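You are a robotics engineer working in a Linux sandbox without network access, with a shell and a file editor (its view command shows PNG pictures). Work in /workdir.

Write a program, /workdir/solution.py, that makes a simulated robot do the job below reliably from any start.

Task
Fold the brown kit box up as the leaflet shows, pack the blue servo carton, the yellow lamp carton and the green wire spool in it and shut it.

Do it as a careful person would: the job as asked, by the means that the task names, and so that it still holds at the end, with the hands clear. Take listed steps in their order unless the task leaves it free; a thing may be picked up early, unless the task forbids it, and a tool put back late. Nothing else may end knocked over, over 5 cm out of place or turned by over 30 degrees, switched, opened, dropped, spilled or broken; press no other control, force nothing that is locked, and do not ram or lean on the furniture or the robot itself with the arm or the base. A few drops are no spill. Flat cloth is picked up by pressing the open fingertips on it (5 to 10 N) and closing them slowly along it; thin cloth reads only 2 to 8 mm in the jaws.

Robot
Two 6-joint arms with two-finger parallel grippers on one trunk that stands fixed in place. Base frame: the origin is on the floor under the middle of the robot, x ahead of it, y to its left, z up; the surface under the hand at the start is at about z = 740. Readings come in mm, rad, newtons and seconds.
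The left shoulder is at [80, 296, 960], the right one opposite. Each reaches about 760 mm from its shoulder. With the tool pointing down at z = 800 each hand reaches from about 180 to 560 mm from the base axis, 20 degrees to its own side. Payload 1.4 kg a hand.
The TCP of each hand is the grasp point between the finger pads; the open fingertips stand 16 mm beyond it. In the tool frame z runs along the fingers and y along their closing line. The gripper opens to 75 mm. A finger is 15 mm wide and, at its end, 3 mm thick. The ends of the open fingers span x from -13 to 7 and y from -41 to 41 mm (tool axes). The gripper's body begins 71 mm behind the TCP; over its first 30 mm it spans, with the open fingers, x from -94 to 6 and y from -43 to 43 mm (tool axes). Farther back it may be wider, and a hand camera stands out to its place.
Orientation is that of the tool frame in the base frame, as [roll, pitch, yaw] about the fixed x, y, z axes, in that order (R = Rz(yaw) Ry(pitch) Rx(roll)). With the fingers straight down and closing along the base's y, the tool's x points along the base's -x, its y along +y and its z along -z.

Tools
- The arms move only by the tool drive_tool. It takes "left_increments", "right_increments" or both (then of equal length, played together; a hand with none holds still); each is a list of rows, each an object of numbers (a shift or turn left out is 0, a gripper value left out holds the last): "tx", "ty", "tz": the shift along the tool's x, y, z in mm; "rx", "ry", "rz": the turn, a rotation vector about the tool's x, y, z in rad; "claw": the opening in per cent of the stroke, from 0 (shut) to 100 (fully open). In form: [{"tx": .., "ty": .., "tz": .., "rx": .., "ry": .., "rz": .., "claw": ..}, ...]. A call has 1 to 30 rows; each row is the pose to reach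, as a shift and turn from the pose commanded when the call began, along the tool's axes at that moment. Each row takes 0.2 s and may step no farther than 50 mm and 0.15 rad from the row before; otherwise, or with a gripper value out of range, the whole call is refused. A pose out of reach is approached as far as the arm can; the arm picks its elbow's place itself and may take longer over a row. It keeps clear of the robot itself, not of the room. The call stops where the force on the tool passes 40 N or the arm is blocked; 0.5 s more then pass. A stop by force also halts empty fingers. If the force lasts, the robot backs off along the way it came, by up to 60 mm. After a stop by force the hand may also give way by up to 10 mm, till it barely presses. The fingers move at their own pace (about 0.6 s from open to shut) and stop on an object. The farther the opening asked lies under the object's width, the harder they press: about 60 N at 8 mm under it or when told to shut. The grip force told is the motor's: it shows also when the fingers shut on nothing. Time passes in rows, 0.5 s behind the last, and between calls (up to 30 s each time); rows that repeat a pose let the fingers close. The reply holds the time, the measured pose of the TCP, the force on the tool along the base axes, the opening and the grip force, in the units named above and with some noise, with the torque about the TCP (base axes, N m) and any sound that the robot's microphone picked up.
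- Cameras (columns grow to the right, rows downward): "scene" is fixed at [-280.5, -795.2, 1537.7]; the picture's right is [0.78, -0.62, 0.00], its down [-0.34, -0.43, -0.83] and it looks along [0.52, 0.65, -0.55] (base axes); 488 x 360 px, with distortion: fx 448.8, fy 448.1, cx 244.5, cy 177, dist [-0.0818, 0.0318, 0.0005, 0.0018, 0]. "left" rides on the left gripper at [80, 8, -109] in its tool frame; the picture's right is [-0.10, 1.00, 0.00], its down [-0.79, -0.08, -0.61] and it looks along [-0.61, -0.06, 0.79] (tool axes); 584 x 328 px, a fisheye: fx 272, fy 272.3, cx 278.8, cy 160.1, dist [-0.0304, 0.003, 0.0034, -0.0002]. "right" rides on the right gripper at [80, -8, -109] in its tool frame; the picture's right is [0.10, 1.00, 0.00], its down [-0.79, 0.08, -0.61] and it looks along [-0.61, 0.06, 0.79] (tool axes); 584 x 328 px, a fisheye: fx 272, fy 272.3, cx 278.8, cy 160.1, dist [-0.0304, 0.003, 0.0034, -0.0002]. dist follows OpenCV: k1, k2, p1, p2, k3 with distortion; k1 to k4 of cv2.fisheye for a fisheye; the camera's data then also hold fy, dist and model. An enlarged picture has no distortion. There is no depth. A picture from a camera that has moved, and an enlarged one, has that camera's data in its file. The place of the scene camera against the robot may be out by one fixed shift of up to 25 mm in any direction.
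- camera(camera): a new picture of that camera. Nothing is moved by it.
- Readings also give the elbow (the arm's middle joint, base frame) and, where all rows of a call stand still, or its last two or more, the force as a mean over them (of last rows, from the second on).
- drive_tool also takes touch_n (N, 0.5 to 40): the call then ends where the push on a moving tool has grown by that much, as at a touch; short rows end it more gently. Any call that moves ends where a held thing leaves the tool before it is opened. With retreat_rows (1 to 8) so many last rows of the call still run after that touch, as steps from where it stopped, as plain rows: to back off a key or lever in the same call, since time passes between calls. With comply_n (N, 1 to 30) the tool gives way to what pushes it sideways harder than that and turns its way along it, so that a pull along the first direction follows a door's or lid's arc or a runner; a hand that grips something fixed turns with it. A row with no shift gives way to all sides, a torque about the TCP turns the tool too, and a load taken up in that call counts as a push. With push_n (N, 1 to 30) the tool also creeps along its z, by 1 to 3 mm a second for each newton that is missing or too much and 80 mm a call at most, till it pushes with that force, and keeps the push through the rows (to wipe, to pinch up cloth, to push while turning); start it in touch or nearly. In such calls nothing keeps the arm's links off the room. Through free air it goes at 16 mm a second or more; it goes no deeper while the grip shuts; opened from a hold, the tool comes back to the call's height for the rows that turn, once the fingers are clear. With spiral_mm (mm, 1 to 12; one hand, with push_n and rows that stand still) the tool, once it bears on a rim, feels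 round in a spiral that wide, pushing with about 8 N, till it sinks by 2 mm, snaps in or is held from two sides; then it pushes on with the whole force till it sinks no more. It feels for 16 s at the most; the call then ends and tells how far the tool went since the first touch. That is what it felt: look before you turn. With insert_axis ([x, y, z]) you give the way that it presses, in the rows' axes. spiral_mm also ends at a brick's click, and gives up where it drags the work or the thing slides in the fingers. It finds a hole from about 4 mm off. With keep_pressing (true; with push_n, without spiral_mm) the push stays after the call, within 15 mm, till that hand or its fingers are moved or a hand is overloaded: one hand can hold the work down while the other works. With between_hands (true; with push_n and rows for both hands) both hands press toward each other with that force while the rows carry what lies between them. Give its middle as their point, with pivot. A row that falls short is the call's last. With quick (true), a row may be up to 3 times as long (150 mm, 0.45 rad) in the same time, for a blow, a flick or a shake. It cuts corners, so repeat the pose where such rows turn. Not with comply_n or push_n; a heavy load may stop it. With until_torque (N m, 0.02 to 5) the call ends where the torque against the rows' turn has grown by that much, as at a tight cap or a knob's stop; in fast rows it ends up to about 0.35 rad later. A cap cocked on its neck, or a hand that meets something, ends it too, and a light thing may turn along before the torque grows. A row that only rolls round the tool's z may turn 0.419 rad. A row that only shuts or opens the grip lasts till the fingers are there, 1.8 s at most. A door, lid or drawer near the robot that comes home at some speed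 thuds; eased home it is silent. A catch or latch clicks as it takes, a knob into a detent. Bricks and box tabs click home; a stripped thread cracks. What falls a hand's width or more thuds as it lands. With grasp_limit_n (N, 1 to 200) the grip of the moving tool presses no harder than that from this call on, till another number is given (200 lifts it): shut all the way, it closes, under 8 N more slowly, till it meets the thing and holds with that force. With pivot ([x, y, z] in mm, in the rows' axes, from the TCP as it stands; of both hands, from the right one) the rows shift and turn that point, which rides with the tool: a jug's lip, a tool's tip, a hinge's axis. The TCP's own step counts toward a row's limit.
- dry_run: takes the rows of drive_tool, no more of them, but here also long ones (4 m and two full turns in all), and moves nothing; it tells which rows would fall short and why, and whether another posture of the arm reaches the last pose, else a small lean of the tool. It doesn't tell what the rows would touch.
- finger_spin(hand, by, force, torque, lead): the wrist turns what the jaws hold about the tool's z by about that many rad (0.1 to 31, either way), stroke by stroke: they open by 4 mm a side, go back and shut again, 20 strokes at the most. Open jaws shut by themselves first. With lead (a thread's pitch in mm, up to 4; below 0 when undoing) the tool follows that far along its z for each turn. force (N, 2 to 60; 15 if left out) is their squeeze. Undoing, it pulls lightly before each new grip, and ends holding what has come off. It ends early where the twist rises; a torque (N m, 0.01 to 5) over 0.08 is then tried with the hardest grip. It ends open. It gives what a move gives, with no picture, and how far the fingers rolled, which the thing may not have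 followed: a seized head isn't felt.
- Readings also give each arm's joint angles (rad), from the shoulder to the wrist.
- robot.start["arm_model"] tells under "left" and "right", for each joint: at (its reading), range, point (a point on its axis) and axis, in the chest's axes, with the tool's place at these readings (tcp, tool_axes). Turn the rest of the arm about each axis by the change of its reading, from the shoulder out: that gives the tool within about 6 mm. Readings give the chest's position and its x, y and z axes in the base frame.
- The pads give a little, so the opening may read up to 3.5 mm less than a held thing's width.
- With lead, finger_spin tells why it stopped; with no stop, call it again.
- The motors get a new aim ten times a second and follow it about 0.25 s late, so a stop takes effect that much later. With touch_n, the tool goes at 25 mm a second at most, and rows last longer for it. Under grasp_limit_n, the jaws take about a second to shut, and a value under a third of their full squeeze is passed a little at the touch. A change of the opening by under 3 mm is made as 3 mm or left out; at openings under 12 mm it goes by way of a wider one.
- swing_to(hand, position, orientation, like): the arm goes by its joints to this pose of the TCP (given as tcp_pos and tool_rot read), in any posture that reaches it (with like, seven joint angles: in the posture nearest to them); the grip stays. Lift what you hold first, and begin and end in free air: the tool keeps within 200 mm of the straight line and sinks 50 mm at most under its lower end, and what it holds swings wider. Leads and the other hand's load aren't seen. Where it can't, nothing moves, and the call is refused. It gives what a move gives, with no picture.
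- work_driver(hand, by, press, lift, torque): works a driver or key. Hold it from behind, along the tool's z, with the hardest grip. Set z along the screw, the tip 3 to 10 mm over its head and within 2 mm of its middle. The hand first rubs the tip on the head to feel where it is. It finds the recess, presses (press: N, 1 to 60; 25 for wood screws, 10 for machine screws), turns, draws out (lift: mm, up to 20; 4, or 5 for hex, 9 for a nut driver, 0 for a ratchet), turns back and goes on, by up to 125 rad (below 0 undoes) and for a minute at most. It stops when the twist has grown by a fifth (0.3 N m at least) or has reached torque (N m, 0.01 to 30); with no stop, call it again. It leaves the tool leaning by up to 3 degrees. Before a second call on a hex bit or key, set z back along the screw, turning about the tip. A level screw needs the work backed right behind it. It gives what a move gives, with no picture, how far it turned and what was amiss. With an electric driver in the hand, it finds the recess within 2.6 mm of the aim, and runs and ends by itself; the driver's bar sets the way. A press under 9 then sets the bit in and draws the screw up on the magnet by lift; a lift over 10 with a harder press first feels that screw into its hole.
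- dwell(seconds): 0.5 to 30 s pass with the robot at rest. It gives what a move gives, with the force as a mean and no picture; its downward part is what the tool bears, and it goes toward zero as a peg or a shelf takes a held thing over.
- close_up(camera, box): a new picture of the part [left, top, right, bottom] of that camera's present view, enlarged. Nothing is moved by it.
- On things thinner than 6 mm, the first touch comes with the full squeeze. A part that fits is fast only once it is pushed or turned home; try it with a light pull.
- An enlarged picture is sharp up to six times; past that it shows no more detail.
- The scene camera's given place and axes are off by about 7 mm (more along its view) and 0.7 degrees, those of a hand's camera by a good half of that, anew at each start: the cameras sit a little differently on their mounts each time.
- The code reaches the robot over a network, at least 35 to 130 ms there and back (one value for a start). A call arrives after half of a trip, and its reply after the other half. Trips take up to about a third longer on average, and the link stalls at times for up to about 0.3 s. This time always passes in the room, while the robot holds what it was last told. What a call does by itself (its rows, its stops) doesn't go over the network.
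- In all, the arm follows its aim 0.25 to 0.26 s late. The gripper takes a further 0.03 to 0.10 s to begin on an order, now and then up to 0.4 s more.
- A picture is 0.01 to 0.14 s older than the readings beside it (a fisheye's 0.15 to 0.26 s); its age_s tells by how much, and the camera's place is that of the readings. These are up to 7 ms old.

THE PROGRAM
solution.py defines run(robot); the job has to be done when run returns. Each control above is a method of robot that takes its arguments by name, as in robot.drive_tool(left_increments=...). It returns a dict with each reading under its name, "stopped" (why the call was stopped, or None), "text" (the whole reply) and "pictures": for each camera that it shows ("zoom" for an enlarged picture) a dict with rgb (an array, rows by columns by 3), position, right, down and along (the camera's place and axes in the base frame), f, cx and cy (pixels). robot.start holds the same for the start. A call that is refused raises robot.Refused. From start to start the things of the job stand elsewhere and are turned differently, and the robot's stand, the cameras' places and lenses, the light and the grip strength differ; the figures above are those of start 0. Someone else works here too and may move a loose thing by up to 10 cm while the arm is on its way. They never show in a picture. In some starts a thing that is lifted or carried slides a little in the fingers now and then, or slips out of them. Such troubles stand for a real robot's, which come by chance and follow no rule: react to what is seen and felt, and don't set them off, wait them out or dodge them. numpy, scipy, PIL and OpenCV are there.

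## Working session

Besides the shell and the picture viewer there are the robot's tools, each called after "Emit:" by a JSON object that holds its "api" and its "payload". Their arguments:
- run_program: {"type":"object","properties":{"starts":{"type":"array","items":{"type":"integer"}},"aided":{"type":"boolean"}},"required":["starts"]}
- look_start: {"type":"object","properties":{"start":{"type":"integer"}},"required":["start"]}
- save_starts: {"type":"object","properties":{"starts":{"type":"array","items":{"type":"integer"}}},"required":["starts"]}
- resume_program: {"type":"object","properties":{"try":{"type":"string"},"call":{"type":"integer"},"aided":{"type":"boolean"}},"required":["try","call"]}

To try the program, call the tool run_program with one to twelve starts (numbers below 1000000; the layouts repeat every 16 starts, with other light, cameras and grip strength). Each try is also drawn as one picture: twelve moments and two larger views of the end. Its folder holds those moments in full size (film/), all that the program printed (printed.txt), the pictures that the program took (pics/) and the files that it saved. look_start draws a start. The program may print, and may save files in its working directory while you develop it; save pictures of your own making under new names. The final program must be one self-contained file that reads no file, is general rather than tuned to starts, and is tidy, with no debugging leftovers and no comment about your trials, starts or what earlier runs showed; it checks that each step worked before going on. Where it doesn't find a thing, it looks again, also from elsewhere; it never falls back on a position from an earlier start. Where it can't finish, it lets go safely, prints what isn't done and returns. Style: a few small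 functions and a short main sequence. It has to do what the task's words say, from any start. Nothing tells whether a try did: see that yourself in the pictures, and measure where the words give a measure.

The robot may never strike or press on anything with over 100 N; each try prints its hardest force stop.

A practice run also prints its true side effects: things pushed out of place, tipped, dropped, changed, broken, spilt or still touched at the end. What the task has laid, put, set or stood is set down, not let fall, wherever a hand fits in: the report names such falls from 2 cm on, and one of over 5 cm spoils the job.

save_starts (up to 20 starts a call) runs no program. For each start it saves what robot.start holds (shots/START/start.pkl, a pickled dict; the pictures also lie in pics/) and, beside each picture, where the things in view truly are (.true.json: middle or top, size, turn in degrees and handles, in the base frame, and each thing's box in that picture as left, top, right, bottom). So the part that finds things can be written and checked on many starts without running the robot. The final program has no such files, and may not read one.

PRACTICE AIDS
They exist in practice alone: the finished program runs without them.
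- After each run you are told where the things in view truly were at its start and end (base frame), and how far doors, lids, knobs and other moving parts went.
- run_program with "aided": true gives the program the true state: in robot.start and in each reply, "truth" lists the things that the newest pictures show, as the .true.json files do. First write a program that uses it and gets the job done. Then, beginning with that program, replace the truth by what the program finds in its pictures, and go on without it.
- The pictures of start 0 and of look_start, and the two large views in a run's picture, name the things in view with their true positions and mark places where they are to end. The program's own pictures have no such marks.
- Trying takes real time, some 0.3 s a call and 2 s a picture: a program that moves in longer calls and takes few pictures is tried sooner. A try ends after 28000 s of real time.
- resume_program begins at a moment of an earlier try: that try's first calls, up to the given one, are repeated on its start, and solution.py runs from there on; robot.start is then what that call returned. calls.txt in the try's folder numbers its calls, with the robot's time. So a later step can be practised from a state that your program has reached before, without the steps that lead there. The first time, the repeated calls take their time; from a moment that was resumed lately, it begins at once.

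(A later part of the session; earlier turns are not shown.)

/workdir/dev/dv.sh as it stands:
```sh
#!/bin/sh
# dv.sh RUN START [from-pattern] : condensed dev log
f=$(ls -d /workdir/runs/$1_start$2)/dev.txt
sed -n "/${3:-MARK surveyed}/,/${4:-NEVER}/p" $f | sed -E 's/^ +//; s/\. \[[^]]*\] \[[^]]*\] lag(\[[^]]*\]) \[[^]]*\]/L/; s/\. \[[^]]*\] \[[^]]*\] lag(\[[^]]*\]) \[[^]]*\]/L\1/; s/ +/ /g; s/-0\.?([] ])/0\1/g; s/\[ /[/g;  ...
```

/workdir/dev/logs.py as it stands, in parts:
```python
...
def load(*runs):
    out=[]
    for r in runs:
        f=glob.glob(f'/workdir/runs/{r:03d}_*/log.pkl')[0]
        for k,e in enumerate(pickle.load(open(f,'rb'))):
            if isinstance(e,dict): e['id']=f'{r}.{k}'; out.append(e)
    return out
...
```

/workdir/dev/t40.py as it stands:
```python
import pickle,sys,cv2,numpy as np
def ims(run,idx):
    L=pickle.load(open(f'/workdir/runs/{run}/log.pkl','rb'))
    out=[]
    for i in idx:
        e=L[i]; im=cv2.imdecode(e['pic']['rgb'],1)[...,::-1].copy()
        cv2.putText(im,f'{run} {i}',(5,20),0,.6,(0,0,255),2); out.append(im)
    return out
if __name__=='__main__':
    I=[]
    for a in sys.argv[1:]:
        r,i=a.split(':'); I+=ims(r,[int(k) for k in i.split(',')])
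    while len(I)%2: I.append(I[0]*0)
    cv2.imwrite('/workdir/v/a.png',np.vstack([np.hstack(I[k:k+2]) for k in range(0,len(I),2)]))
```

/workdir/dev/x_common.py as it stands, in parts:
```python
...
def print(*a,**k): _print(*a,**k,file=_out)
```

```bash
cd /workdir/dev; sed -n 1,290p p6_fold.py
```

```text
# ---------------------------------------------------------------- sharing out the work and placing the box for it

DOWN = rot(Y, 180)
TIP = np.array([-1.0, 0.0, TIP_Z])
HOLD = -17.0 * Z
SIDES, RAISED = ("right side", "left side"), 21
STATIONS = {"right side": (410, -60, 155), "left side": (380, -60, 150), "left back ear": (400, -60, 148), "right front ear": (400, -60, 148),
            "right back ear": (400, -40, 210), "left front ear": (400, -40, 210), "inner wall": (400, -40, 180), "back wall": (400, -10, 180),
            "right lid wing": (425, 30, 52), "left lid wing": (425, -30, 128), "lid flap": (420, -30, 108), "lid": (410, -20, 175)}


class Plan(NamedTuple):
    """Which hand does a piece of work, by which of its paths, and by which path the other hand holds the box."""
    merit: float = -np.inf
    hand: Hand = None
    path: int = 0
    hold: int = 0


def leanings(tilts):
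    """Turns of the tool in which the fingers lean from straight down in all directions."""
    tilt, heading, roll = grid(tilts, np.arange(0, 360, 30), np.arange(0, 360, 30))
    keep = (tilt > 0) | (heading == 0)
    return (rot(rot(Z, heading) @ X, tilt) @ rot(Z, roll) @ DOWN)[keep]


def holding(rig, low=(-60, -55), high=(60, 55)):
    """The work of a hand that holds the base down somewhere in this part of it."""
    spots = np.c_[rig.random.uniform(low, high, (2000, 2)), np.full(2000, CARD)]
    holds = frame(spots, rig.random.choice(leanings((0, 10, 20, 29)), len(spots))) @ frame(-TIP)

    def stages_for(box):
        return [Stage(box, box.pose @ frame(70 * Z) @ holds), Stage(box, box.pose @ frame(2 * Z) @ holds, 0, HOLD)]

    return Work(stages_for, ["base", "table"], 2 + 2 * holds[:, 2, 2] + rig.random.uniform(0, 0.2, len(spots)))


def pair_up(hand, stages, paths, ease, cost, hold, best):
    """The best plan so far, or a better one in which a hand takes one of these paths while the other holds the box."""
    holds = hold.stages_for(stages[0].box)
    holds[1] = holds[1]._replace(box=stages[-2].box)
    helps, steady = hand.other.shortlist(holds, hold.touched, hold.cost, margin=12)
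    theirs = np.concatenate([hand.other.chain.balls(stage.pose[helps], stage.width) for stage in holds[1::3]], 1)
    for n, own in list(zip(paths, ease))[::1 + len(paths) // 40]:
        if not len(helps) or own - cost[n] < best.merit + 0.05:
            break
        balls = np.array([hand.chain.balls(stage.pose[n], stage.width) for stage in stages])
        joint = np.minimum(np.minimum(steady, own), (gap(balls[:, None], theirs).min(0) - 20) / 25)
        merit = np.where(joint > 0, joint - hold.cost[helps] - cost[n], -np.inf)
        best = Plan(merit.max(), hand, n, helps[merit.argmax()]) if merit.max() > best.merit else best
    return best


def share_out(rig, stages, work, hold=None, least=-np.inf):
    """The best plan for a piece of work, with more than the least merit; it is 1 where all is easy. With none, it names no hand."""
    best = Plan(least)
    for hand in rig.hands:
        paths, ease = hand.shortlist(stages, work.touched, work.cost, best.merit)
        if len(paths):
            best = pair_up(hand, stages, paths, ease, work.cost, hold, best) if hold else Plan(ease[0] - work.cost[paths[0]], hand, paths[0])
    return best


def place_of(box):
    return np.r_[box.pose[:2, 3], yaw_of(box.pose) % 360]


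def room_at(rig, places):
    """How far the box would be from other things and from tipping off the table at these places (x, y, yaw), and how far it would hang over."""
    box, poses = rig.box.at(np.eye(4)), level(*np.moveaxis(places, -1, 0), TABLE_Z)
    frames = np.array([*box.frames.values()])[EDGE_PANEL[::4]]
    rim = (frames[:, :3, :3] @ EDGE_POINT[::4, :, None])[..., 0] + frames[:, :3, 3]
    points = apply(poses, rim)
    free = distances([block for name, block in rig.things.items() if name != "table" and not packed(rig, name)], points).min((-1, -2))
    return np.minimum(free, rig.inland(apply(poses, (-40 * Y, 60 * Y))).min(-1) - 25), (-rig.inland(points[..., rim[:, 2] < 8, :])).max(-1).clip(0)


def way_to(rig, place):
    """Places by which the box can slide to a place without meeting anything; None if there are none."""
    start = place_of(rig.box)
    least = min(12, room_at(rig, start)[0] - 1)
    for detour in np.linspace(0, 1, 60):
        middle = start + (place - start) * rig.random.uniform(0, 1, 3) + detour * rig.random.normal(0, (60, 60, 10))
        stops = np.array([start, middle, place] if detour else [start, place])
        if room_at(rig, np.linspace(stops[:-1], stops[1:], 12))[0].min() > least:
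            return stops[1:]
    return None


def better_way(rig, work, hold, station, merit):
    """The way to a place near the station where a piece of work has more than this merit; None if there is none."""
    offsets = rig.random.normal(0, (45, 70, 20), (600, 3)) * np.linspace(0, 2, 600)[:, None]
    free, overhang = room_at(rig, station + offsets)
    cost = norm(offsets / (250, 350, 130), axis=1) + overhang / 800 + (50 - free).clip(0) / 120
    stages, best = work.stages_for(rig.box), None
    for judged, n in enumerate([n for n in np.argsort(cost) if free[n] > 14][:200]):
        pose = level(*(station + offsets[n]), TABLE_Z)
        moved = [stage._replace(box=stage.box.at(pose), pose=pose @ inv(rig.box.pose) @ stage.pose) for stage in stages]
        plan = share_out(rig, moved, work, hold, max(merit, -1.5))
        way = way_to(rig, station + offsets[n]) if plan.hand else None
        if way is not None:
            best, merit = way, plan.merit + 0.1
        if best is not None and merit > 0.5 - judged / 80:
            break
    return best


def arrange(rig, work, hold, station):
    """Plan a piece of work. Where the box stands badly for it, it is slid to a better place first, and items in the way are put aside."""
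    def nearness(name):
        return min(norm(rig.things[name].pose[:2, 3] - spot[:2]) for spot in (station, place_of(rig.box)))

    loose = sorted((name for name in ITEMS if not packed(rig, name) and nearness(name) < 330), key=nearness)
    slid = 0 if max(rig.box.angles[name] for name in SIDES) > 45 else 3
    while True:
        plan = share_out(rig, work.stages_for(rig.box), work, hold)
        poor = plan.merit < (-0.3 if not slid else -9)
        way = better_way(rig, work, hold, np.array(station), plan.merit + 0.3) if poor and slid < 3 else None
        print('  plan', where(rig.box.pose), round(plan.merit, 2), plan.hand and plan.hand.side, 'way', way if way is None else way.round().tolist())
        if way is not None:
            slid += 1
            all(slide(rig, place) for place in way)
        elif plan.hand:
            return plan
        elif loose:
            put_aside(rig, loose.pop(0), station)
        else:
            raise Trouble("the work is out of reach")


def take_place(rig, work, plan):
    """The hand goes to its first stage and looks; gives its path as the box then stands."""
    first = work.path(rig.box, plan.path)[0]
    plan.hand.travel(first.pose, first.width)
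    confirm(plan.hand)
    return work.path(rig.box, plan.path)


def take_over(rig, work, plan):
    """One hand works alone; gives that hand and its path."""
    plan.hand.other.park()
    return plan.hand, take_place(rig, work, plan)


def take_places(rig, work, hold, station):
    """One hand holds the box down and the other goes to its first stage; gives that hand, its path and the rest of the holder's."""
    plan = arrange(rig, work, hold, station)
    hand, helper = plan.hand, plan.hand.other
    if gap(hand.balls(), helper.balls(np.array([stage.pose for stage in hold.path(rig.box, plan.hold)[:2]]))).min() < 40:
        hand.park()
    above, on, *rest = take_place(rig, hold, Plan(0, helper, plan.hold))
    helper.drive(helper.plan(above.pose) + helper.plan(frame(12 * Z) @ on.pose) + helper.plan(frame(-2 * Z) @ on.pose, step=8)
                 + helper.plan(helper.goal, force=HOLD, point=TIP))
    if apply(helper.pose(), TIP)[2] > apply(on.pose, TIP)[2] + 5:
        raise Trouble("the holding hand came down on something")
    print('  hold', helper.side, apply(inv(rig.box.pose) @ helper.pose(), (6, 0, TIP_Z)), (inv(rig.box.pose) @ helper.pose())[:3, 2].round(2).tolist())
    first, *stages = take_place(rig, work, plan)
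    hand.move(first.pose)
    print('  work', hand.side, (inv(rig.box.pose) @ stages[0].pose)[:3, [0, 2, 3]].T.round(2).tolist())
    return hand, stages, rest


def leave(hand, *poses):
    """Take the working hand away by these poses, then the holding one."""
    helper = hand.other
    hand.drive([row for pose in poses for row in hand.plan(pose)], others=helper.plan(helper.goal, force=HOLD, point=TIP))
    helper.move(helper.goal, frame(70 * Z) @ helper.goal)


# ---------------------------------------------------------------- moves of one hand

def set_of(peak):
    """The angle that a crease springs back to."""
    return 0.6 * np.maximum(peak - 13, 0)


def low_corner(turns):
    """The tool's x of the fingertips' lower corner."""
    return -1 - 7 * np.sign(turns[..., 2, 0].round(3))


def pry(rig, name):
    """One finger holds the card down, the other takes a flap's edge, and the hand tilts."""
    print('PRY', name)
    tabs = name == "inner wall"
    edge = apply(inv(Box(rig.box.pose).frame(name)) @ rig.box.frame(name), (BOUNDS[name][1][0] - 3 * tabs, 0, -CARD / 2))
    back, press, flat = min(70.5 - edge[0], 32), -19 * Z, edge[2] < 1.5
    wide, narrow = 75, edge[0] + back
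    along, lean, side, tilt = grid(np.linspace(-1, 1, 7) * (20 if tabs else 58), np.arange(-36, 37, 6), (1, -1), (42, 35, 28, 21))
    turns = rot(X, lean) @ rot(Z, 90 * side) @ DOWN

    def tips(width):
        return np.c_[low_corner(turns), side * (width / 2 + 1.5), 0 * side + TIP_Z]

    def poses(box, width, slope, height=0):
        inner = frame((-back, 0, CARD / 2 + height) + np.multiply.outer(along, Y), rot(-Y, slope) @ turns)
        return Box(box.pose).frame(name) @ inner @ frame(-tips(width))

    def stages_for(box):
        return [Stage(box, poses(box, wide, -2, max(edge[2], 0) + 45), wide), Stage(box, poses(box, wide, -2), wide, press),
                Stage(box.folded({name: 60}), poses(box, narrow, tilt), wide)]

    lying = ["table", name, *(panel for panel in PANELS if rig.box.frame(panel)[2, 2] > 0.7)]
    work = Work(stages_for, lying, abs(lean) / 70 + abs(along) / 400 + (42 - tilt) / 50)
    plan = arrange(rig, work, None, STATIONS[name if name in SIDES else "inner wall"])
    hand, (above, on, _) = take_over(rig, work, plan)
    box, n, grip = rig.box, plan.path, 12 if flat else 8
    tip = tips(narrow)[n]
    between = tip * (1, 0.5 if flat else 0.8, 1)
    print('  along', along[n], 'lean', lean[n], 'side', side[n], 'tilt', tilt[n])
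    rows = hand.plan(above.pose) + hand.plan(frame(8 * Z) @ on.pose) + hand.plan(on.pose, step=8)
    rows += hand.plan(on.pose, force=press, point=between) + hand.plan(poses(box, narrow, -2)[n], narrow, press, between)
    if hand.drive(rows + hand.plan(hand.goal, 0, press, between)[-1:] * 2, grip):
        trace(hand, 'squeezed')
        hand.move(poses(box, narrow - 4, tilt)[n], force=press, point=tip, step=35, grip=grip)
        trace(hand, 'tilted')
    rows = hand.plan(hand.goal @ frame((tips(narrow - 4) - tips(wide))[n]), wide, press / 4, tip)
    hand.drive(rows + hand.plan(poses(box, wide, tilt / 2, 25)[n]) + hand.plan(poses(box, wide, -2, 75)[n], step=30))
    crease = "wall top" if tabs else name
    review(hand, {crease: box.angles[crease] + 9})


def finger_points(opening):
    """Points on the fingers' outer edges, in the tool frame."""
    z = np.arange(TIP_Z, -45, -3)
    x, y = np.interp(z, *FINGER_SLOPE) + 1.8 * (z > 15), 0.95 + np.interp(z, *FINGER_THICKNESS)
    return np.vstack([np.c_[a + 0 * z, s * (b + opening / 2), z] for a, b in ((FINGER_EDGE_X, y), (x, y / 2 + 1.5)) for s in (1, -1)])


def carrying(rig, name, peak=0, shift=np.zeros(3)):
    """The work of pinching a side and turning it to a peak angle, or of sliding the box by it by a shift (x, y, yaw)."""
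    (low, high), random, rest, count = BOUNDS[name], rig.random, rig.box.angles[name], 4000
    tips = random.uniform((8, low[1] + 10, 0), (high[0] - 10, high[1] - 10, 0), (count, 3))
    least, most = (86, 87) if rig.locked else (rest, max(rest + 10, min(rest + 48, 90)))
    lean, hold = random.uniform((-60, least), (60, most), (count, 2)).T
    grips = frame(tips, rot(Z, lean) @ rot(Y, -90) @ rot(Z, random.choice((90, 270), count))) @ frame(-TIP)
    short = np.radians(hold - rest)
    around = frame(np.c_[high[0] * (np.cos(short) - 1), 0 * short, np.minimum(10 - high[0] * np.sin(short), 0)]) @ grips
    keep = apply(rig.box.frame(name, hold) @ around, finger_points(44))[..., 2].min(1) > TABLE_Z + 0.5
    hold, grips, around = hold[keep], grips[keep], around[keep]

    def stages_for(box):
        states = [box.at(level(*(place_of(box) + share * shift), TABLE_Z)) for share in np.linspace(0, 1, 4)]
        held = [(state, np.maximum(hold, peak * share)) for state, share in zip(states, (0, 0.7, 0.85, 1))] + [(states[-1], hold)]
        first, last, left = box.frame(name, hold), states[-1].frame(name, hold), states[-1].folded({name: hold.mean()})
        ways = [(frame(up * Z), frame(back * X)) for up, back in ((40, 28), (0, 28), (0, 0))]
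        return [*(Stage(box, up @ first @ back @ around, 44) for up, back in ways),
                *(Stage(state.folded({name: angle.mean()}), state.frame(name, angle) @ grips, CARD) for state, angle in held),
                *(Stage(left, up @ last @ back @ grips, 36) for up, back in ways[::-1])]

    cost = abs(lean) / 150 + tips[:, 0] / 200 + (tips[:, 0] - 29).clip(0) / 10
    return Work(stages_for, [name, "table"], cost[keep] + (hold - rest) / 100)


def carry(rig, name, work, plan, rest):
    """Do a work of carrying, after which the side should rest at this angle."""
    hand, (above, near, around, *held, opened, clear, away) = take_over(rig, work, plan)
    hand.move(above.pose, near.pose, around.pose)
    hand.drive(linger(hand.plan(around.pose, 20), 1) + hand.plan(held[0].pose, 0, step=12) + hand.plan(held[0].pose, 0)[-1:] * 3)
    trace(hand, f'pinched {name} {apply(inv(truth(rig).frame(name)) @ held[0].pose, TIP)} {(inv(rig.box.pose) @ held[0].pose)[:3, 2].round(2).tolist()}')
    done = hand.move(*(stage.pose for stage in held), force=-3 * Z)
    trace(hand, 'carried')
    if not done:
        raise Trouble("the box cannot be carried by its side")
    hand.drive(linger(hand.plan(opened.pose, opened.width), 2) + hand.plan(clear.pose) + hand.plan(away.pose))
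    rig.box = away.box.folded(rig.locked)
    review(hand, {} if rig.locked else {name: rest})


def slide(rig, place):
    """Take the box by a raised side and slide it to a place, in as many goes as that needs; False if no hand can."""
    for _ in range(6):
        way = place - place_of(rig.box)
        if norm(way / (1, 1, 0.5)) < 14:
            break
        for share in np.array([1, 0.5, 0.3]) / np.ceil(abs(way[2]) / 70 + 0.01):
            works = [(name, carrying(rig, name, shift=share * way)) for name in SIDES if rig.box.angles[name] > 45]
            plan, name, work = max(((share_out(rig, work.stages_for(rig.box), work), name, work) for name, work in works), key=lambda option: option[0].merit)
            if plan.merit > 0:
                break
        if not plan.hand:
            return False
        print('SLIDE', (share * way).round(), name, plan.hand.side, round(plan.merit, 2))
        carry(rig, name, work, plan, rig.box.angles[name])
        if share > 0.9:
            break
    return True
```

```bash
cd /workdir/dev; sed -n 290,500p p6_fold.py
```

```text
def turn_up(rig, name):
    """Pinch a side that has been pried up and turn it past upright."""
    print('TURN', name)
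    work = carrying(rig, name, 115)
    carry(rig, name, work, arrange(rig, work, None, STATIONS[name]), 53)


def ease_of_turning(rig, name):
    """The merit of turning a side up where the box stands, once it has been pried."""
    pried = copy(rig)
    pried.box = rig.box if rig.box.angles[name] > RAISED else rig.box.folded({name: 30})
    work = carrying(pried, name, 115)
    return share_out(rig, work.stages_for(pried.box), work).merit


# ---------------------------------------------------------------- moves of two hands

FRONT = ("front wall", "wall top", "inner wall")
LOCKED = dict.fromkeys((*FRONT, *SIDES, "right front ear", "left front ear"), 89.5)
SPRUNG = [{**dict.fromkeys(LOCKED, 86), **dict(zip(FRONT, angles))} for angles in ((52, 45, 62), (52, 48, 35), (52, 48, 8), (15, 42, 15))]


def from_above(stages):
    """The stages, led by two in which the hand comes down to the first."""
    box, poses, width, _ = stages[0]
    return [Stage(box, frame(height * Z) @ poses, width) for height in (55, 10)] + stages


def bend(hand, stages, most, hold=HOLD, share=0.7, slack=np.inf):
    """Follow the stages against the card's spring, adding force up to the most where the hand falls short.

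    The other hand presses down and holds against the push."""
    helper, extra = hand.other, np.zeros(3)
    anchor = apply(helper.pose(), TIP)
    for _, pose, width, force in stages:
        for _ in range(2):
            rows = hand.plan(frame((apply(helper.pose(), TIP) - anchor) * (1, 1, 0)) @ pose, width, force + extra, TIP, step=15)
            against = helper.plan(helper.goal, force=hold - (force + extra) * (share, share, 0), point=TIP)
            if not hand.drive(rows, others=against) and "held thing" not in (hand.rig.reply["stopped"] or ""):
                raise Trouble("a hand was stopped")
            lag = apply(hand.goal, TIP) - apply(hand.pose(), TIP)
            trace(hand, f'{force @ rig_axes(hand)} {extra @ rig_axes(hand)} lag{lag @ rig_axes(hand)} {(apply(helper.pose(), TIP) - anchor) @ rig_axes(hand)}')
            extra = extra + 0.5 * hand.shortfall(TIP)
            extra *= min(1, most / (norm(extra) + 1e-9))
            if norm(lag) < 6 or norm(extra) > 0.99 * most:
                break
        if hand.opening() > width + 4.5:
            hand.drive(linger(hand.plan(hand.goal, width, force + extra, TIP), 3))
        if norm(lag) > slack or hand.opening() > width + 4.5:
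            raise Trouble("the card does not give way")


def touching(box, name, spots, turns):
    """Poses with these turns in which the shut fingers, their tip led toward spots (x, y, 0) of a panel, first touch its outer face.

    Also gives by how much their shaft, 10 mm or more above the tip, meets the panel before the tip does."""
    panel, (low, high) = box.frame(name), BOUNDS[name]
    fingers = (finger_points(0) - TIP) @ np.swapaxes(turns, -1, -2)
    local = spots[:, None] + fingers @ panel[:3, :3]
    depth = np.where(((local[..., :2] > low[:2] - 4) & (local[..., :2] < high[:2] + 4)).all(-1), local[..., 2], -50)
    back = depth.max(-1).clip(0)
    poses = frame(apply(panel, spots - np.multiply.outer(back + CARD / 2, Z)), turns) @ frame(-TIP)
    return poses, np.where(fingers[..., 2] > 10, depth, -50).max(-1) - np.where(fingers[..., 2] < 5, depth, -50).max(-1)


def push(rig, name, peak, touch, spring, cost):
    """Push a panel round to a peak angle with the shut fingers, hold it there and let it come back.

    The touch gives the fingers' poses for a state of the box, the spring the card's force for an angle and a strain."""
    rest = rig.box.angles[name]

    def stages_for(box):
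        angles = (rest - 20, *np.linspace(rest + 20, peak - 12, int((peak - rest) / 25)), peak)
        return from_above([Stage(box.folded({name: max(angle, rest)}), touch(box.folded({name: angle})), 0,
                                 box.frame(name, angle)[:3, 2] * spring(angle, max(angle - max(rest, set_of(angle)), 0))) for angle in angles])

    hand, stages, _ = take_places(rig, Work(stages_for, [name, PANELS[name][0]], cost - cost.min()), holding(rig), STATIONS[name])
    bend(hand, stages, 3)
    rig.ask("dwell", seconds=6 if peak > 120 else 0.5)
    trace(hand, 'held')
    back = [pose for box, pose, *_ in stages[1:] if box.angles[name] > 50][::-1]
    leave(hand, *back, frame(60 * Z) @ back[-1])
    review(hand, {name: 88, **{side: 80 for side in SIDES if side == PANELS[name][0]}})


def push_side(rig, name, peak):
    print('PUSH', name, peak)
    turns, inward = leanings((0, 10, 20, 30)), Box(np.eye(4)).frame(name, 90)[:3, 2]
    push(rig, name, peak, lambda box: touching(box, name, np.tile(36 * X, (len(turns), 1)), box.pose[:3, :3] @ turns)[0],
         lambda angle, strain: 0.1 * strain + 0.78 * max(angle - 136, 0), 2 * norm(turns[:, :, 2] - unit(inward - 2.5 * Z), axis=1))


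def push_ear(rig, name):
    """The hand turns along with the ear, so that the fingers touch it with their tip alone."""
    print('PUSH', name)
    turns, (far, height, follow) = rig.random.choice(leanings((0, 10, 20, 30)), 9000), rig.random.uniform((40, -6, 0), (46, 8, 0.9), (9000, 3)).T
    spots = np.c_[far, height * np.sign(rig.box.frame(name)[2, 1]), 0 * far]

    def touch(box):
        return touching(box, name, spots, rot(-box.frame(name)[:3, 1], follow * (box.angles[name] - 80)) @ box.pose[:3, :3] @ turns)

    cost, side = (height + 6) / 100 + follow / 5, [rig.box.blocks()[PANELS[name][0]]]
    for angle in np.linspace(rig.box.angles[name], 160, 6):
        poses, overhang = touch(rig.box.folded({name: angle}))
        cost += (overhang + 1).clip(0) / 14 + (4 - distances(side, apply(poses, finger_points(0))).min((1, 2))).clip(0) / 5
    turns, spots, follow, cost = (each[np.argsort(cost)[:2000]] for each in (turns, spots, follow, cost))
    push(rig, name, 162, lambda box: touch(box)[0], lambda angle, strain: 0.03 * strain, cost)


def twist(rig, name, peak):
    """Pinch a wing or the flap, turn it round its crease to a peak angle, and hold it there."""
    print('TWIST', name, peak)
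    (low, high), random = BOUNDS[name], rig.random
    tips, lean = random.uniform((12, low[1], 0), (high[0], high[1], 0), (9000, 3)), random.uniform(-125, 125, 9000)
    grips = frame(tips, rot(Z, lean) @ rot(Y, -90) @ rot(Z, random.choice((90, 270), 9000))) @ frame(-TIP)
    outline = OUTLINES[name][:, :2].astype(np.float32)
    inside = np.array([[cv2.pointPolygonTest(outline, p[:2], True) for p in apply(grip, (TIP, TIP - 14 * Z, TIP - 42 * Z))] for grip in grips])
    grips = grips[(inside[:, 0] > 10) & (inside[:, 1] > 5) & (inside[:, 2] < 0) & (grips[:, :3, 2] @ rig.box.frame(name)[2, :3] < 0.3)]
    fingers = apply(inv(rig.box.frame("lid")) @ rig.box.frame(name, peak) @ grips, finger_points(CARD))
    cramped = (CARD / 2 + 3 - np.where(fingers[..., 0] < BOUNDS["lid"][1][0], fingers[..., 2], 50).min(1)).clip(0)
    last, planned = max(set_of(peak), rig.box.angles[name]), min(peak, 138)

    def stages_for(box):
        rest = box.angles[name]
        steps = [(rest, 50, 45), (rest, 0, 45), *((a, 0, 0) for a in np.linspace(rest, planned, 5)), (last, 0, 25), (last, 55, 25)]
        return [Stage(box.folded({name: angle}), box.frame(name, angle) @ grips @ frame(-back * Z), width) for angle, back, width in steps]

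    hold = holding(rig, (-50, -55), (50, 10))
    hand, (around, pinched, *_, opened, away), _ = take_places(rig, Work(stages_for, [name, *BACK], cramped / 4), hold, STATIONS[name])
    grip = inv(pinched.box.frame(name)) @ pinched.pose
    hand.drive(hand.plan(around.pose) + hand.plan(pinched.pose, 15) + hand.plan(pinched.pose, 0)[-1:] * 3)
    trace(hand, f'pinched {apply(grip, TIP)} {grip[:3, 2]} {apply(inv(truth(rig).frame(name)) @ hand.pose(), TIP)}')
    hand.move(*(rig.box.frame(name, angle) @ grip for angle in np.linspace(rig.box.angles[name], peak, 8)))
    rig.ask("dwell", seconds=6 if peak > 130 else 0.5)
    trace(hand, 'held')
    hand.move(*(rig.box.frame(name, angle) @ grip for angle in np.linspace(peak, last, 4)))
    hand.drive(linger(hand.plan(opened.pose, opened.width), 2))
    leave(hand, away.pose)
    review(hand, {**({"lid flap": 5} if "wing" in name else {}), "lid": rig.box.angles["lid"], name: last})


# Creases of the front wall, the wall top and the inner wall; where the leading fingertip is, from the front wall's crease
# toward the lid and upward; the fingers' tilt and opening; the push toward the lid and upward.
RAISE = (((0, 26, 2), (-112, 7), 42, 0, (0, 0)), ((0, 26, 2), (-84, 8), 42, 0, (0, 0)),
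         ((8, 40, 6), (-68, 26), 44, 0, (1.5, 0.7)), ((18, 45, 8), (-57, 47), 46, 0, (2, 1)),
         ((35, 47, 8), (-38, 63), 50, 25, (2, 1)), ((52, 48, 8), (-15, 70), 54, 50, (1.5, 0)),
         ((66, 52, 9), (3, 70), 55, 46, (1.5, -1.8)), ((75, 54, 9), (12, 70), 54, 44, (2, -2.5)),
         ((83, 54, 9), (19, 69), 52, 42, (3.5, -3)), ((90, 54, 9), (25, 67), 50, 41, (5, -4)), ((90, 54, 9), (26, 65), 48, 40, (4, -6)))
WRAP = (((88, 60, 14), (24, 62), 42, 40, (-0.5, -6)), ((87, 92, 17), (25, 46), 31, 39, (-1, -8)),
        ((88, 98, 26), (31, 36), 17, 39, (-1, -9)), ((89, 98, 36), (33, 29), 8, 36, (-1, -9)),
        ((89, 98, 48), (30, 23), 3, 32, (0, -9)), ((89, 95, 64), (23, 17), 0, 25, (0, -9)),
        ((90, 82, 83), (16, 14), 0, 17, (0, -6)), ((90, 80, 100), (3, 12), 0, 0, (0, -3)))


def roll_front(rig):
    """Push the front wall up, roll its top over the ears and squeeze the inner wall down till its tabs click."""
    print('ROLL')
    along, lean, side = grid((-15, 0, 15), np.arange(-32, 33, 4), (1, -1))

    def stages_for(box):
        stages = []
        for angles, (y, z), tilt, width, force in RAISE + WRAP:
            turns = rot(X, tilt) @ rot(Y, lean) @ rot(Z, 90 + 90 * side) @ DOWN
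            tips = np.c_[low_corner(turns), -side * (width / 2 + 3 * (sum(angles) < 170)), 0 * side + TIP_Z]
            poses = box.pose @ frame((0, y - 81.5, z) + np.multiply.outer(along, X), turns) @ frame(-tips)
            stages.append(Stage(box.folded(dict(zip(FRONT, angles))), poses, width, box.pose[:3, :3] @ (0, *force)))
        return from_above(stages)

    work = Work(stages_for, ["table", *FRONT, "right front ear", "left front ear"], abs(lean) / 30 + abs(along) / 100)
    hand, stages, _ = take_places(rig, work, holding(rig), STATIONS["inner wall"])
    bend(hand, stages[:-1], 6)
    end = stages[-1].pose
    for lower in range(4):
        hand.drive(linger(hand.plan(frame(-lower * Z) @ end, 0), 8))
        trace(hand, f'squeezed')
        if hand.opening() < 11:
            break
        hand.drive(linger(hand.plan(frame(-(lower + 1) * Z) @ end, hand.opening() + 12), 3))
    for grip, down in ((13, 18), (10, 20), (8, 18), (6, 12)):
        if not rig.clicks:
            hand.drive(linger(hand.plan(end, 0, -down * Z, TIP), 10), grip)
            trace(hand, f'eased {grip}')
    hand.drive(linger(hand.plan(end, 30), 2))
    leave(hand, frame(90 * Z) @ end)
    rig.locked, rig.box = {}, rig.box.folded(SPRUNG[1])
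    if tell_apart(hand, LOCKED, *SPRUNG) is LOCKED:
        rig.locked = LOCKED
    else:
        rig.clicks = 0
    review(hand, {name: rig.box.angles[name] for name in SIDES})


def seat_front(rig):
    """Press on the wall top, so that the tabs go all the way home."""
    print('SEAT')
    turns = leanings((0, 10))
    spots = np.c_[rig.random.uniform(-30, 30, len(turns)), np.tile((-77.5, 51), (len(turns), 1))]

    def stages_for(box):
        return from_above([Stage(box, box.pose @ frame(spots, turns) @ frame(-TIP), 0, -20 * Z)])

    work = Work(stages_for, FRONT, 3 * (1 + turns[:, 2, 2]) + abs(turns[:, 1, 1]))
    hand, (above, near, on) = take_over(rig, work, arrange(rig, work, None, STATIONS["inner wall"]))
    hand.move(above.pose, near.pose)
    hand.drive(hand.plan(on.pose, step=8) + linger(hand.plan(frame(-2 * Z) @ on.pose, force=on.force, point=TIP), 5))
    trace(hand, 'seated')
    hand.move(on.pose, above.pose)
    review(hand, {})
```

```bash
cd /workdir/dev; ./dv.sh 068 5 "TRANSFER" | cut -c1-150 | head -12;  python t40.py 068_start5:120,121,122,123,124,125
```

```text
TRANSFER blue servo carton -1.3 left ([0.06, -0.16, -0.99], '(448,-39,57)')
see119 nothing
item blue servo carton 1 (324,202,318) 0.7 ;. grasped ([328.0, 202.0, 751.0], 138.0, 0) w43 rbe94 ;. set ([328.0, 202.0, 751.0], 138.0, 0) w43 rbe94
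see120 nothing
item blue servo carton 1 (445,-43,58) 1.1
TRANSFER yellow lamp carton -0.01 left ([0.11, 0.06, -0.99], '(379,-52,184)')
see121 nothing
item yellow lamp carton 1 (432,219,332) 0.9 ;. grasped ([437.0, 217.0, 750.0], 152.0, 0) w36 rbe94 ;. set ([438.0, 219.0, 750.0], 152.0, 0) w35 rbe94
see122 nothing
item yellow lamp carton 1 (389,-52,3) 3.7
TRANSFER green wire spool 0.65 left ([-0.01, -0.34, -0.94], '(405,9,118)')
```

View /workdir/v/a.png

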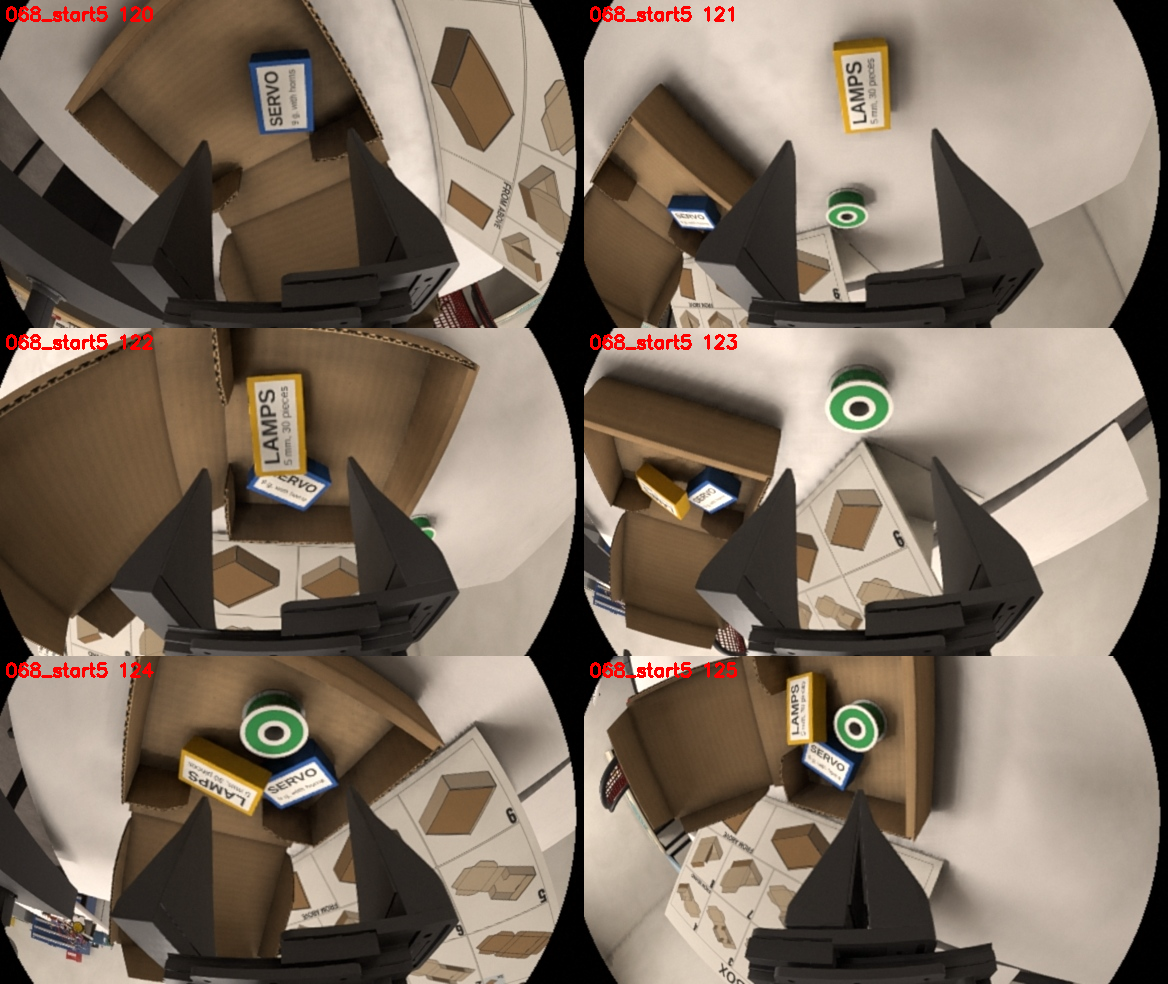

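```bash
cd /workdir/dev; export OMP_NUM_THREADS=1; cat sim.py; ls ../shots; cat > t42.py <<'E'
import json,glob,numpy as np
for i in range(16):
    T={}
    for f in glob.glob(f'/workdir/shots/{i}/pics/*.true.json'):
        d=json.load(open(f)); d=d if isinstance(d,list) else d.get('things',d)
        for t in d:
            if 'centre' in t: T[t['name']]=t
    s=f'{i}: '
    for n in ('blue servo carton','yellow lamp carton','green wire spool'):
        if n in T:
            c=np.array(T[n]['centre'][:2]); a=c-(80,296); s+=f"{n[0]}({c[0]:.0f},{c[1]:.0f}) r{np.linalg.norm(a):.0f} rel{(T[n]['yaw']-np.degrees(np.arctan2(a[1],a[0]))+90)%180-90:.0f}  "
    print(s)
E
python t42.py
```

```text
"""kinematic dry run of the whole job on a layout"""
from top import *
import time,traceback
LEAF[4]=level(429,-334,215,740); LEAF[13]=level(296,-399,213,740)
def setup(i):
    rig=world(i); rig.edge=LEAF[i]@level(0,-388,90) if i!=13 else level(237,0,312,740); rig.robot.r['text']='click'
    for h in rig.hands: h.mount=h.mount
    return rig
def observe(hand): hand.rig.doubt=dict.fromkeys(CREASES,1.); return Fit(0,0,0,np.array([100]),np.array([0]))
S.tell_apart=lambda h,*s:(setattr(h.rig,'box',h.rig.box.folded(s[0])),setattr(h.rig,'clicks',2),s[0])[2]
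S.observe=observe; S.inspect=lambda h,*n:observe(h); S.look_for=lambda h,n:True; S.mark=lambda rig,tag:OUT.append(f'MARK {tag} t{rig.robot.t:.0f} cpu{time.process_time()-T0[0]:.0f}'); S.trace=lambda *a:None
op=Hand.opening
def opening(h):
    w=op(h)
    if w<1 and hasattr(h,'goal'):
        for n in ITEMS:
            if n in h.rig.things and norm(h.rig.things[n].pose[:3,3]-h.goal[:3,3])<35: return ITEMS[n][1]
    return w
Hand.opening=opening
def review(h,a):
    a={k:min(v,31) if k in SIDES and h.rig.box.angles[k]<32 and v<45 else v for k,v in a.items()}
    if set(a)==set(SIDES): a={}
    h.rig.box=h.rig.box.folded(a|h.rig.locked)
S.review=review
OUT=[]; T0=[0]
S.print=lambda *a,**k:OUT.append(' '.join(map(str,a)))
def brief():
    s=''
    for l in OUT:
        w=l.split()
        if w[0] in('PRY','PUSH','TURN','ROLL','RAISE','TWIST','SHUT','SEAT','SQUEEZE'): s+=' '+w[0][:2]+''.join(x[0] for x in w[1:] if not x.isdigit())
        elif w[0]=='plan': s+=':'+('X' if w[2]=='-inf' else '%.1f%s'%(float(w[2]),w[3][0]))+('' if w[-1]=='None' else '>'+str([int(v) for v in eval(l.split('way ')[1])[-1]]).replace(' ',''))
        elif w[0]=='SLIDE': s+='~'
        elif w[0]=='TRANSFER': s+=f' T{w[1][0]}{w[4]}'
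        elif w[0] in('TROUBLE','FAIL'): s+=' !'+l[:70]+'!'
        elif w[0]=='MARK' and w[1]=='end': s+=' '+l
    return s
if __name__=='__main__':
  for i in map(int,sys.argv[1:]):
    OUT.clear(); T0[0]=time.process_time(); rig=setup(i); ims=[]
    try:
        for step in (fold_sides,fold_front,fold_lid,fill,shut): step(rig); ims.append(drig(rig,i))
    except Trouble as e: OUT.append(f'FAIL {e}')
    except Exception: traceback.print_exc()
    S.mark(rig,'end'); open(f'sim_{i}.txt','w').write('\n'.join(OUT)); print(i,brief(),flush=True); pickle.dump(ims+[drig(rig,i)],open(f'sim_{i}.pkl','wb'))
0
1
10
11
12
13
14
15
2
3
4
5
6
7
8
9
0: b(386,298) r306 rel-28  y(528,266) r449 rel19  g(699,191) r628 rel-18  
1: b(516,226) r442 rel-64  y(592,302) r512 rel86  g(703,174) r635 rel85  
2: b(397,198) r332 rel-80  y(583,174) r518 rel-15  g(484,276) r404 rel80  
3: b(562,172) r498 rel43  y(562,286) r482 rel55  g(420,173) r362 rel-49  
4: b(555,88) r519 rel22  y(606,-60) r635 rel-50  g(462,25) r468 rel-72  
5: b(328,202) r265 rel-21  y(437,217) r366 rel-16  g(551,123) r502 rel-58  
6: b(562,170) r498 rel-41  y(436,298) r356 rel83  g(446,217) r374 rel-77  
7: b(525,281) r445 rel20  y(551,189) r483 rel-68  g(699,155) r635 rel-11  
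8: b(587,241) r510 rel-63  y(341,196) r280 rel-59  g(387,321) r308 rel-14  
9: b(461,300) r381 rel49  y(625,320) r546 rel52  g(596,184) r528 rel8  
10: b(511,313) r431 rel49  y(604,153) r543 rel2  g(429,167) r372 rel-68  
11: b(437,182) r375 rel-61  y(548,289) r468 rel-85  g(694,224) r618 rel-86  
12: b(625,207) r552 rel83  y(576,294) r496 rel37  g(429,101) r400 rel-72  
13: b(517,-147) r622 rel-12  y(533,35) r523 rel-55  g(473,-219) r648 rel-1  
14: b(598,291) r518 rel-23  y(733,261) r654 rel-79  g(669,389) r596 rel6  
15: b(695,236) r618 rel-59  y(394,254) r317 rel17  g(523,308) r443 rel69  
```

```bash
cd /workdir/dev; for s in 3 12; do echo "=== $s"; ./dv.sh 068 $s "MARK pried" | cut -c1-230 | head -62; done
```

```text
=== 3

MARK pried 787.6 (387,-137,180) wt29 rs83 rfe95 rbe94 ls87 lfe93 lbe87
ROLL
plan (387,-137,180) 0.04 left
see66 r t802 166/8 (387,-137,180) T (392,-133,180)  ;hold right [24.7 42.1 3.7] [-0.0, -0.17, -0.99]
see67 l t809 132/21 (386,-140,179) T (392,-133,180) | amiss l ;work left [[1.0, 0.05, -0.05], [-0.07, 0.67, -0.74], [-4.87, -206.69, 27.16]]
L lbe90
L lbe90
L lbe90
L fw4 wt46 lbe90
L fw4 wt46 lbe90
L fw14 wt49 lbe90
L w25 fw31 wt54 iw5 lbe90
L w50 fw38 wt72 iw10 lbe90
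L w47 fw38 wt95 iw10 lbe90
L w47 fw38 wt95 iw10 lbe90
L w44 fw43 wt98 iw10 lbe90
L w44 fw46 wt98 iw8 lbe90
L w42 fw66 wt88 iw6 lbe90
L w42 fw67 wt87 iw6 lbe90
L w42 fw91 wt64 rfe98 lfe96 lbe90
L w42 fw91 wt64 rfe98 lfe96 lbe90
L w41 fw90 wt65 rfe98 lbe90
L w41 fw76 wt83 lbe90
L w41 fw78 wt82 lbe90
L w39 fw88 wt88 iw6 rs89 rfe108 lfe102 lbe90
L w38 fw91 wt89 iw8 rs92 rfe112 ls91 lfe104 lbe90
L w38 fw91 wt89 iw8 rs92 rfe112 ls91 lfe104 lbe90
L w35 fw91 wt89 iw8 rs92 rfe111 ls91 lfe104 lbe90
L w32 fw91 wt89 iw9 rs92 rfe111 ls91 lfe104 lbe90
L w30 fw91 wt87 iw12 rs92 rfe110 ls91 lfe104 lbe90
L w28 fw91 wt86 iw15 rs92 rfe110 ls91 lfe104 lbe90
TROUBLE the card does not give way
see68 r t846 169/70 (388,-140,179) rs89 rfe84 rbe84 ls96 lfe89 lbe91 T (392,-134,180) fw91 wt83 iw26 rfe104 ls92 lfe103 | amiss fw iw
PUSH right front ear
plan (388,-140,179) 0.91 left
see69 r t859 155/55 (433,-47,180) fw69 iw63 rs85 T (438,-42,180) fw91 wt83 iw12 rfe88 ls86 lfe103 | amiss rfe
TROUBLE the box is not where it was
see70 r t865 136/33 (435,-49,180) fw58 wt37 iw27 rs82 rfe76 ls87 lbe87 T (438,-42,180) fw51 wt54 iw12 rfe88 
PUSH right front ear
plan (435,-49,180) -inf None
TRANSFER green wire spool 0.96 left ([0.02, -0.01, -1.0], '(471,405,159)')
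see71 nothing
item green wire spool 1 (418,167,290) 0.4 ;. grasped ([420.0, 173.0, 751.0], -69.0, 0) w45 fw51 wt54 iw12 rfe88 lfe88 lbe90 ;. set ([420.0, 174.0, 751.0], -68.0, 0) w45 fw51 wt54 iw12 rfe88 lfe88 lbe90
see72 nothing
item green wire spool 1 (472,402,349) 0.4
plan (435,-49,180) -inf None
TRANSFER blue servo carton 0.12 left ([0.43, -0.06, -0.9], '(357,348,103)')
see73 nothing
item blue servo carton 1 (562,164,28) 0.5
plan (435,-49,180) -inf None
TROUBLE the work is out of reach
see74 l t1000 149/17 (436,-46,180) fw55 wt40 iw34 rs85 rbe86 T (438,-42,180) wt54 iw12 rfe88 
PUSH right front ear
plan (436,-46,180) -inf None
TRANSFER blue servo carton 0.01 left ([0.51, -0.06, -0.86], '(366,430,281)')
see75 nothing
item blue servo carton 1 (563,163,28) 0.5
plan (436,-46,180) -inf None
TROUBLE the work is out of reach
see76 r t1082 150/12 (435,-48,180) fw52 wt36 iw30 rs78 rfe68 T (438,-42,180) wt54 iw12 rs84 rfe88 rbe83 
PUSH right front ear
=== 12

MARK pried 854.8 (392,-147,160) wt24 rs84 rfe91 rbe94 ls87 lfe81 lbe93
ROLL
plan (392,-147,160) -0.37 left way [[367.0, -140.0, 181.0]]
SLIDE [-25. 8. 22.] left side right 0.93
see72 r t893 148/21 (395,-149,160) T (398,-148,160)  ;. pinched left side [9.8 -20.4 4.] [0.06, 0.04, -1.0] w2  ;. carried w2 
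see73 r t906 105/16 (370,-140,181) rfe95 T (374,-142,181) 
plan (370,-140,181) 0.04 left
see74 r t922 119/4 (369,-141,181) T (374,-142,181)  ;hold right [-39.9 24.6 2.1] [-0.17, -0.27, -0.95]
see75 l t930 120/43 (368,-144,180) T (374,-142,181) ls92 lbe80 | amiss l ;work left [[1.0, -0.0, -0.0], [-0.0, 0.67, -0.74], [1.0, -206.44, 26.88]]
L rfe92 ls92 lbe79
L rfe92 ls92 lbe79
L rfe92 ls92 lbe79
L fw5 wt42 iw8 rfe92 ls91 lbe78
L fw17 wt42 iw8 rfe92 lbe75
L w25 fw40 wt45 iw8 rfe92 lfe84 lbe73
L w50 fw60 wt45 iw8 rfe92 lfe87 lbe73
L w47 fw74 wt46 iw8 rfe92 lfe88 lbe72
L w44 fw82 wt48 iw9 rfe92 lfe89 lbe71
L w41 fw90 wt47 iw9 lfe90 lbe71
L w41 fw91 wt53 iw10 lfe91 lbe70
L w42 fw90 wt58 iw11 lfe91 lbe70
L w41 fw76 wt80 iw12 lfe91 lbe70
L w41 fw78 wt82 iw12 rfe97 lfe91 lbe70
L w39 fw80 wt93 iw13 rs91 rfe99 lfe92 lbe71
L w39 fw81 wt93 iw13 rs91 rfe100 lfe92 lbe71
L w38 fw83 wt92 iw14 rs92 rfe102 ls91 lfe95 lbe70
L w35 fw83 wt92 iw14 rs92 rfe102 ls91 lfe94 lbe70
L w31 fw84 wt92 iw14 rs92 rfe102 ls91 lfe94 lbe69
L w29 fw84 wt90 iw19 rs92 rfe101 ls91 lfe94 lbe69
L w24 fw85 wt79 iw36 rs92 rfe100 ls91 lfe94 lbe69
TROUBLE the card does not give way
see76 r t962 99/8 (370,-142,180) rs92 ls91 lbe78 T (374,-143,180) fw86 wt79 iw42 lfe94 
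PUSH left back ear
plan (370,-142,180) 0.21 right
see77 l t973 19/143 (369,-141,180) llw-4 T (380,-157,149) fw89 wt97 iw61 rfe90 lfe90 llw0 | amiss fw iw rs rbe rlw ls lfe lbe llw
TROUBLE the box is not where it was
see78 r t978 9/110 (370,-141,181) fw4 rs97 T (380,-157,149) fw89 wt98 iw61 rs90 rfe90 lfe90 | amiss b iw bw rs rbe rlw ls llw
see79 r t988 12/124 (369,-141,180) fw8 rfe91 T (381,-157,149) fw50 wt57 iw34 rs85 ls86 lfe89 | amiss iw l lf rfe rbe ls lfe lbe llw
see80 l t999 192/68 (376,-156,149) rs84 rfe91 ls87 lfe91 T (381,-157,149) fw50 wt57 iw34 | amiss fw iw
PUSH left back ear
plan (376,-156,149) 0.12 right
see81 l t1005 92/31 (377,-158,150) fw59 iw67 T (381,-157,149) fw50 wt57 iw34 
SAYS 1010.2 stopped in row 9 (left hand): the force on the tool passed its limit at 40 N (the readings are from after the stop); the commanded pose is now the measured one ;hold left [14.8 -42.5 4.5] [-0.19, 0.01, -0.98]
see82 r t1014 99/2 (385,-134,150) T (392,-137,149) fw34 wt75 iw43 
TROUBLE the box is not where it was
see83 l t1022 164/21 (384,-130,150) fw35 wt27 iw70 T (391,-131,150) fw39 wt57 iw34 
PUSH left back ear
plan (384,-130,150) 0.07 right
see84 l t1030 265/29 (386,-131,150) fw38 wt42 iw51 T (391,-131,150) wt57 iw34  ;hold left [66.2 -15.2 4.3] [-0.0, 0.34, -0.94]
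see85 r t1039 96/8 (385,-130,150) T (391,-131,150) wt56 iw34  ;work right [[0.92, 0.29, 0.25], [0.35, -0.37, -0.86], [-67.53, 112.37, 59.28]]
L wt56 iw34
L wt56 iw34
L wt56 iw34 lbe94
L wt56 iw34 ls82 lbe124
L wt56 iw34 ls82 lbe122
L wt56 iw34 ls78 lbe146
L wt56 iw34 ls78 lbe143
L wt56 iw34 ls78 lbe148 ;. held wt56 iw34 ls77 lbe148
see86 r t1064 150/15 (384,-128,150) fw41 ls77 T (391,-131,150) wt55 iw34 lbe94 
PUSH left side 95
plan (384,-128,150) 0.55 right
```

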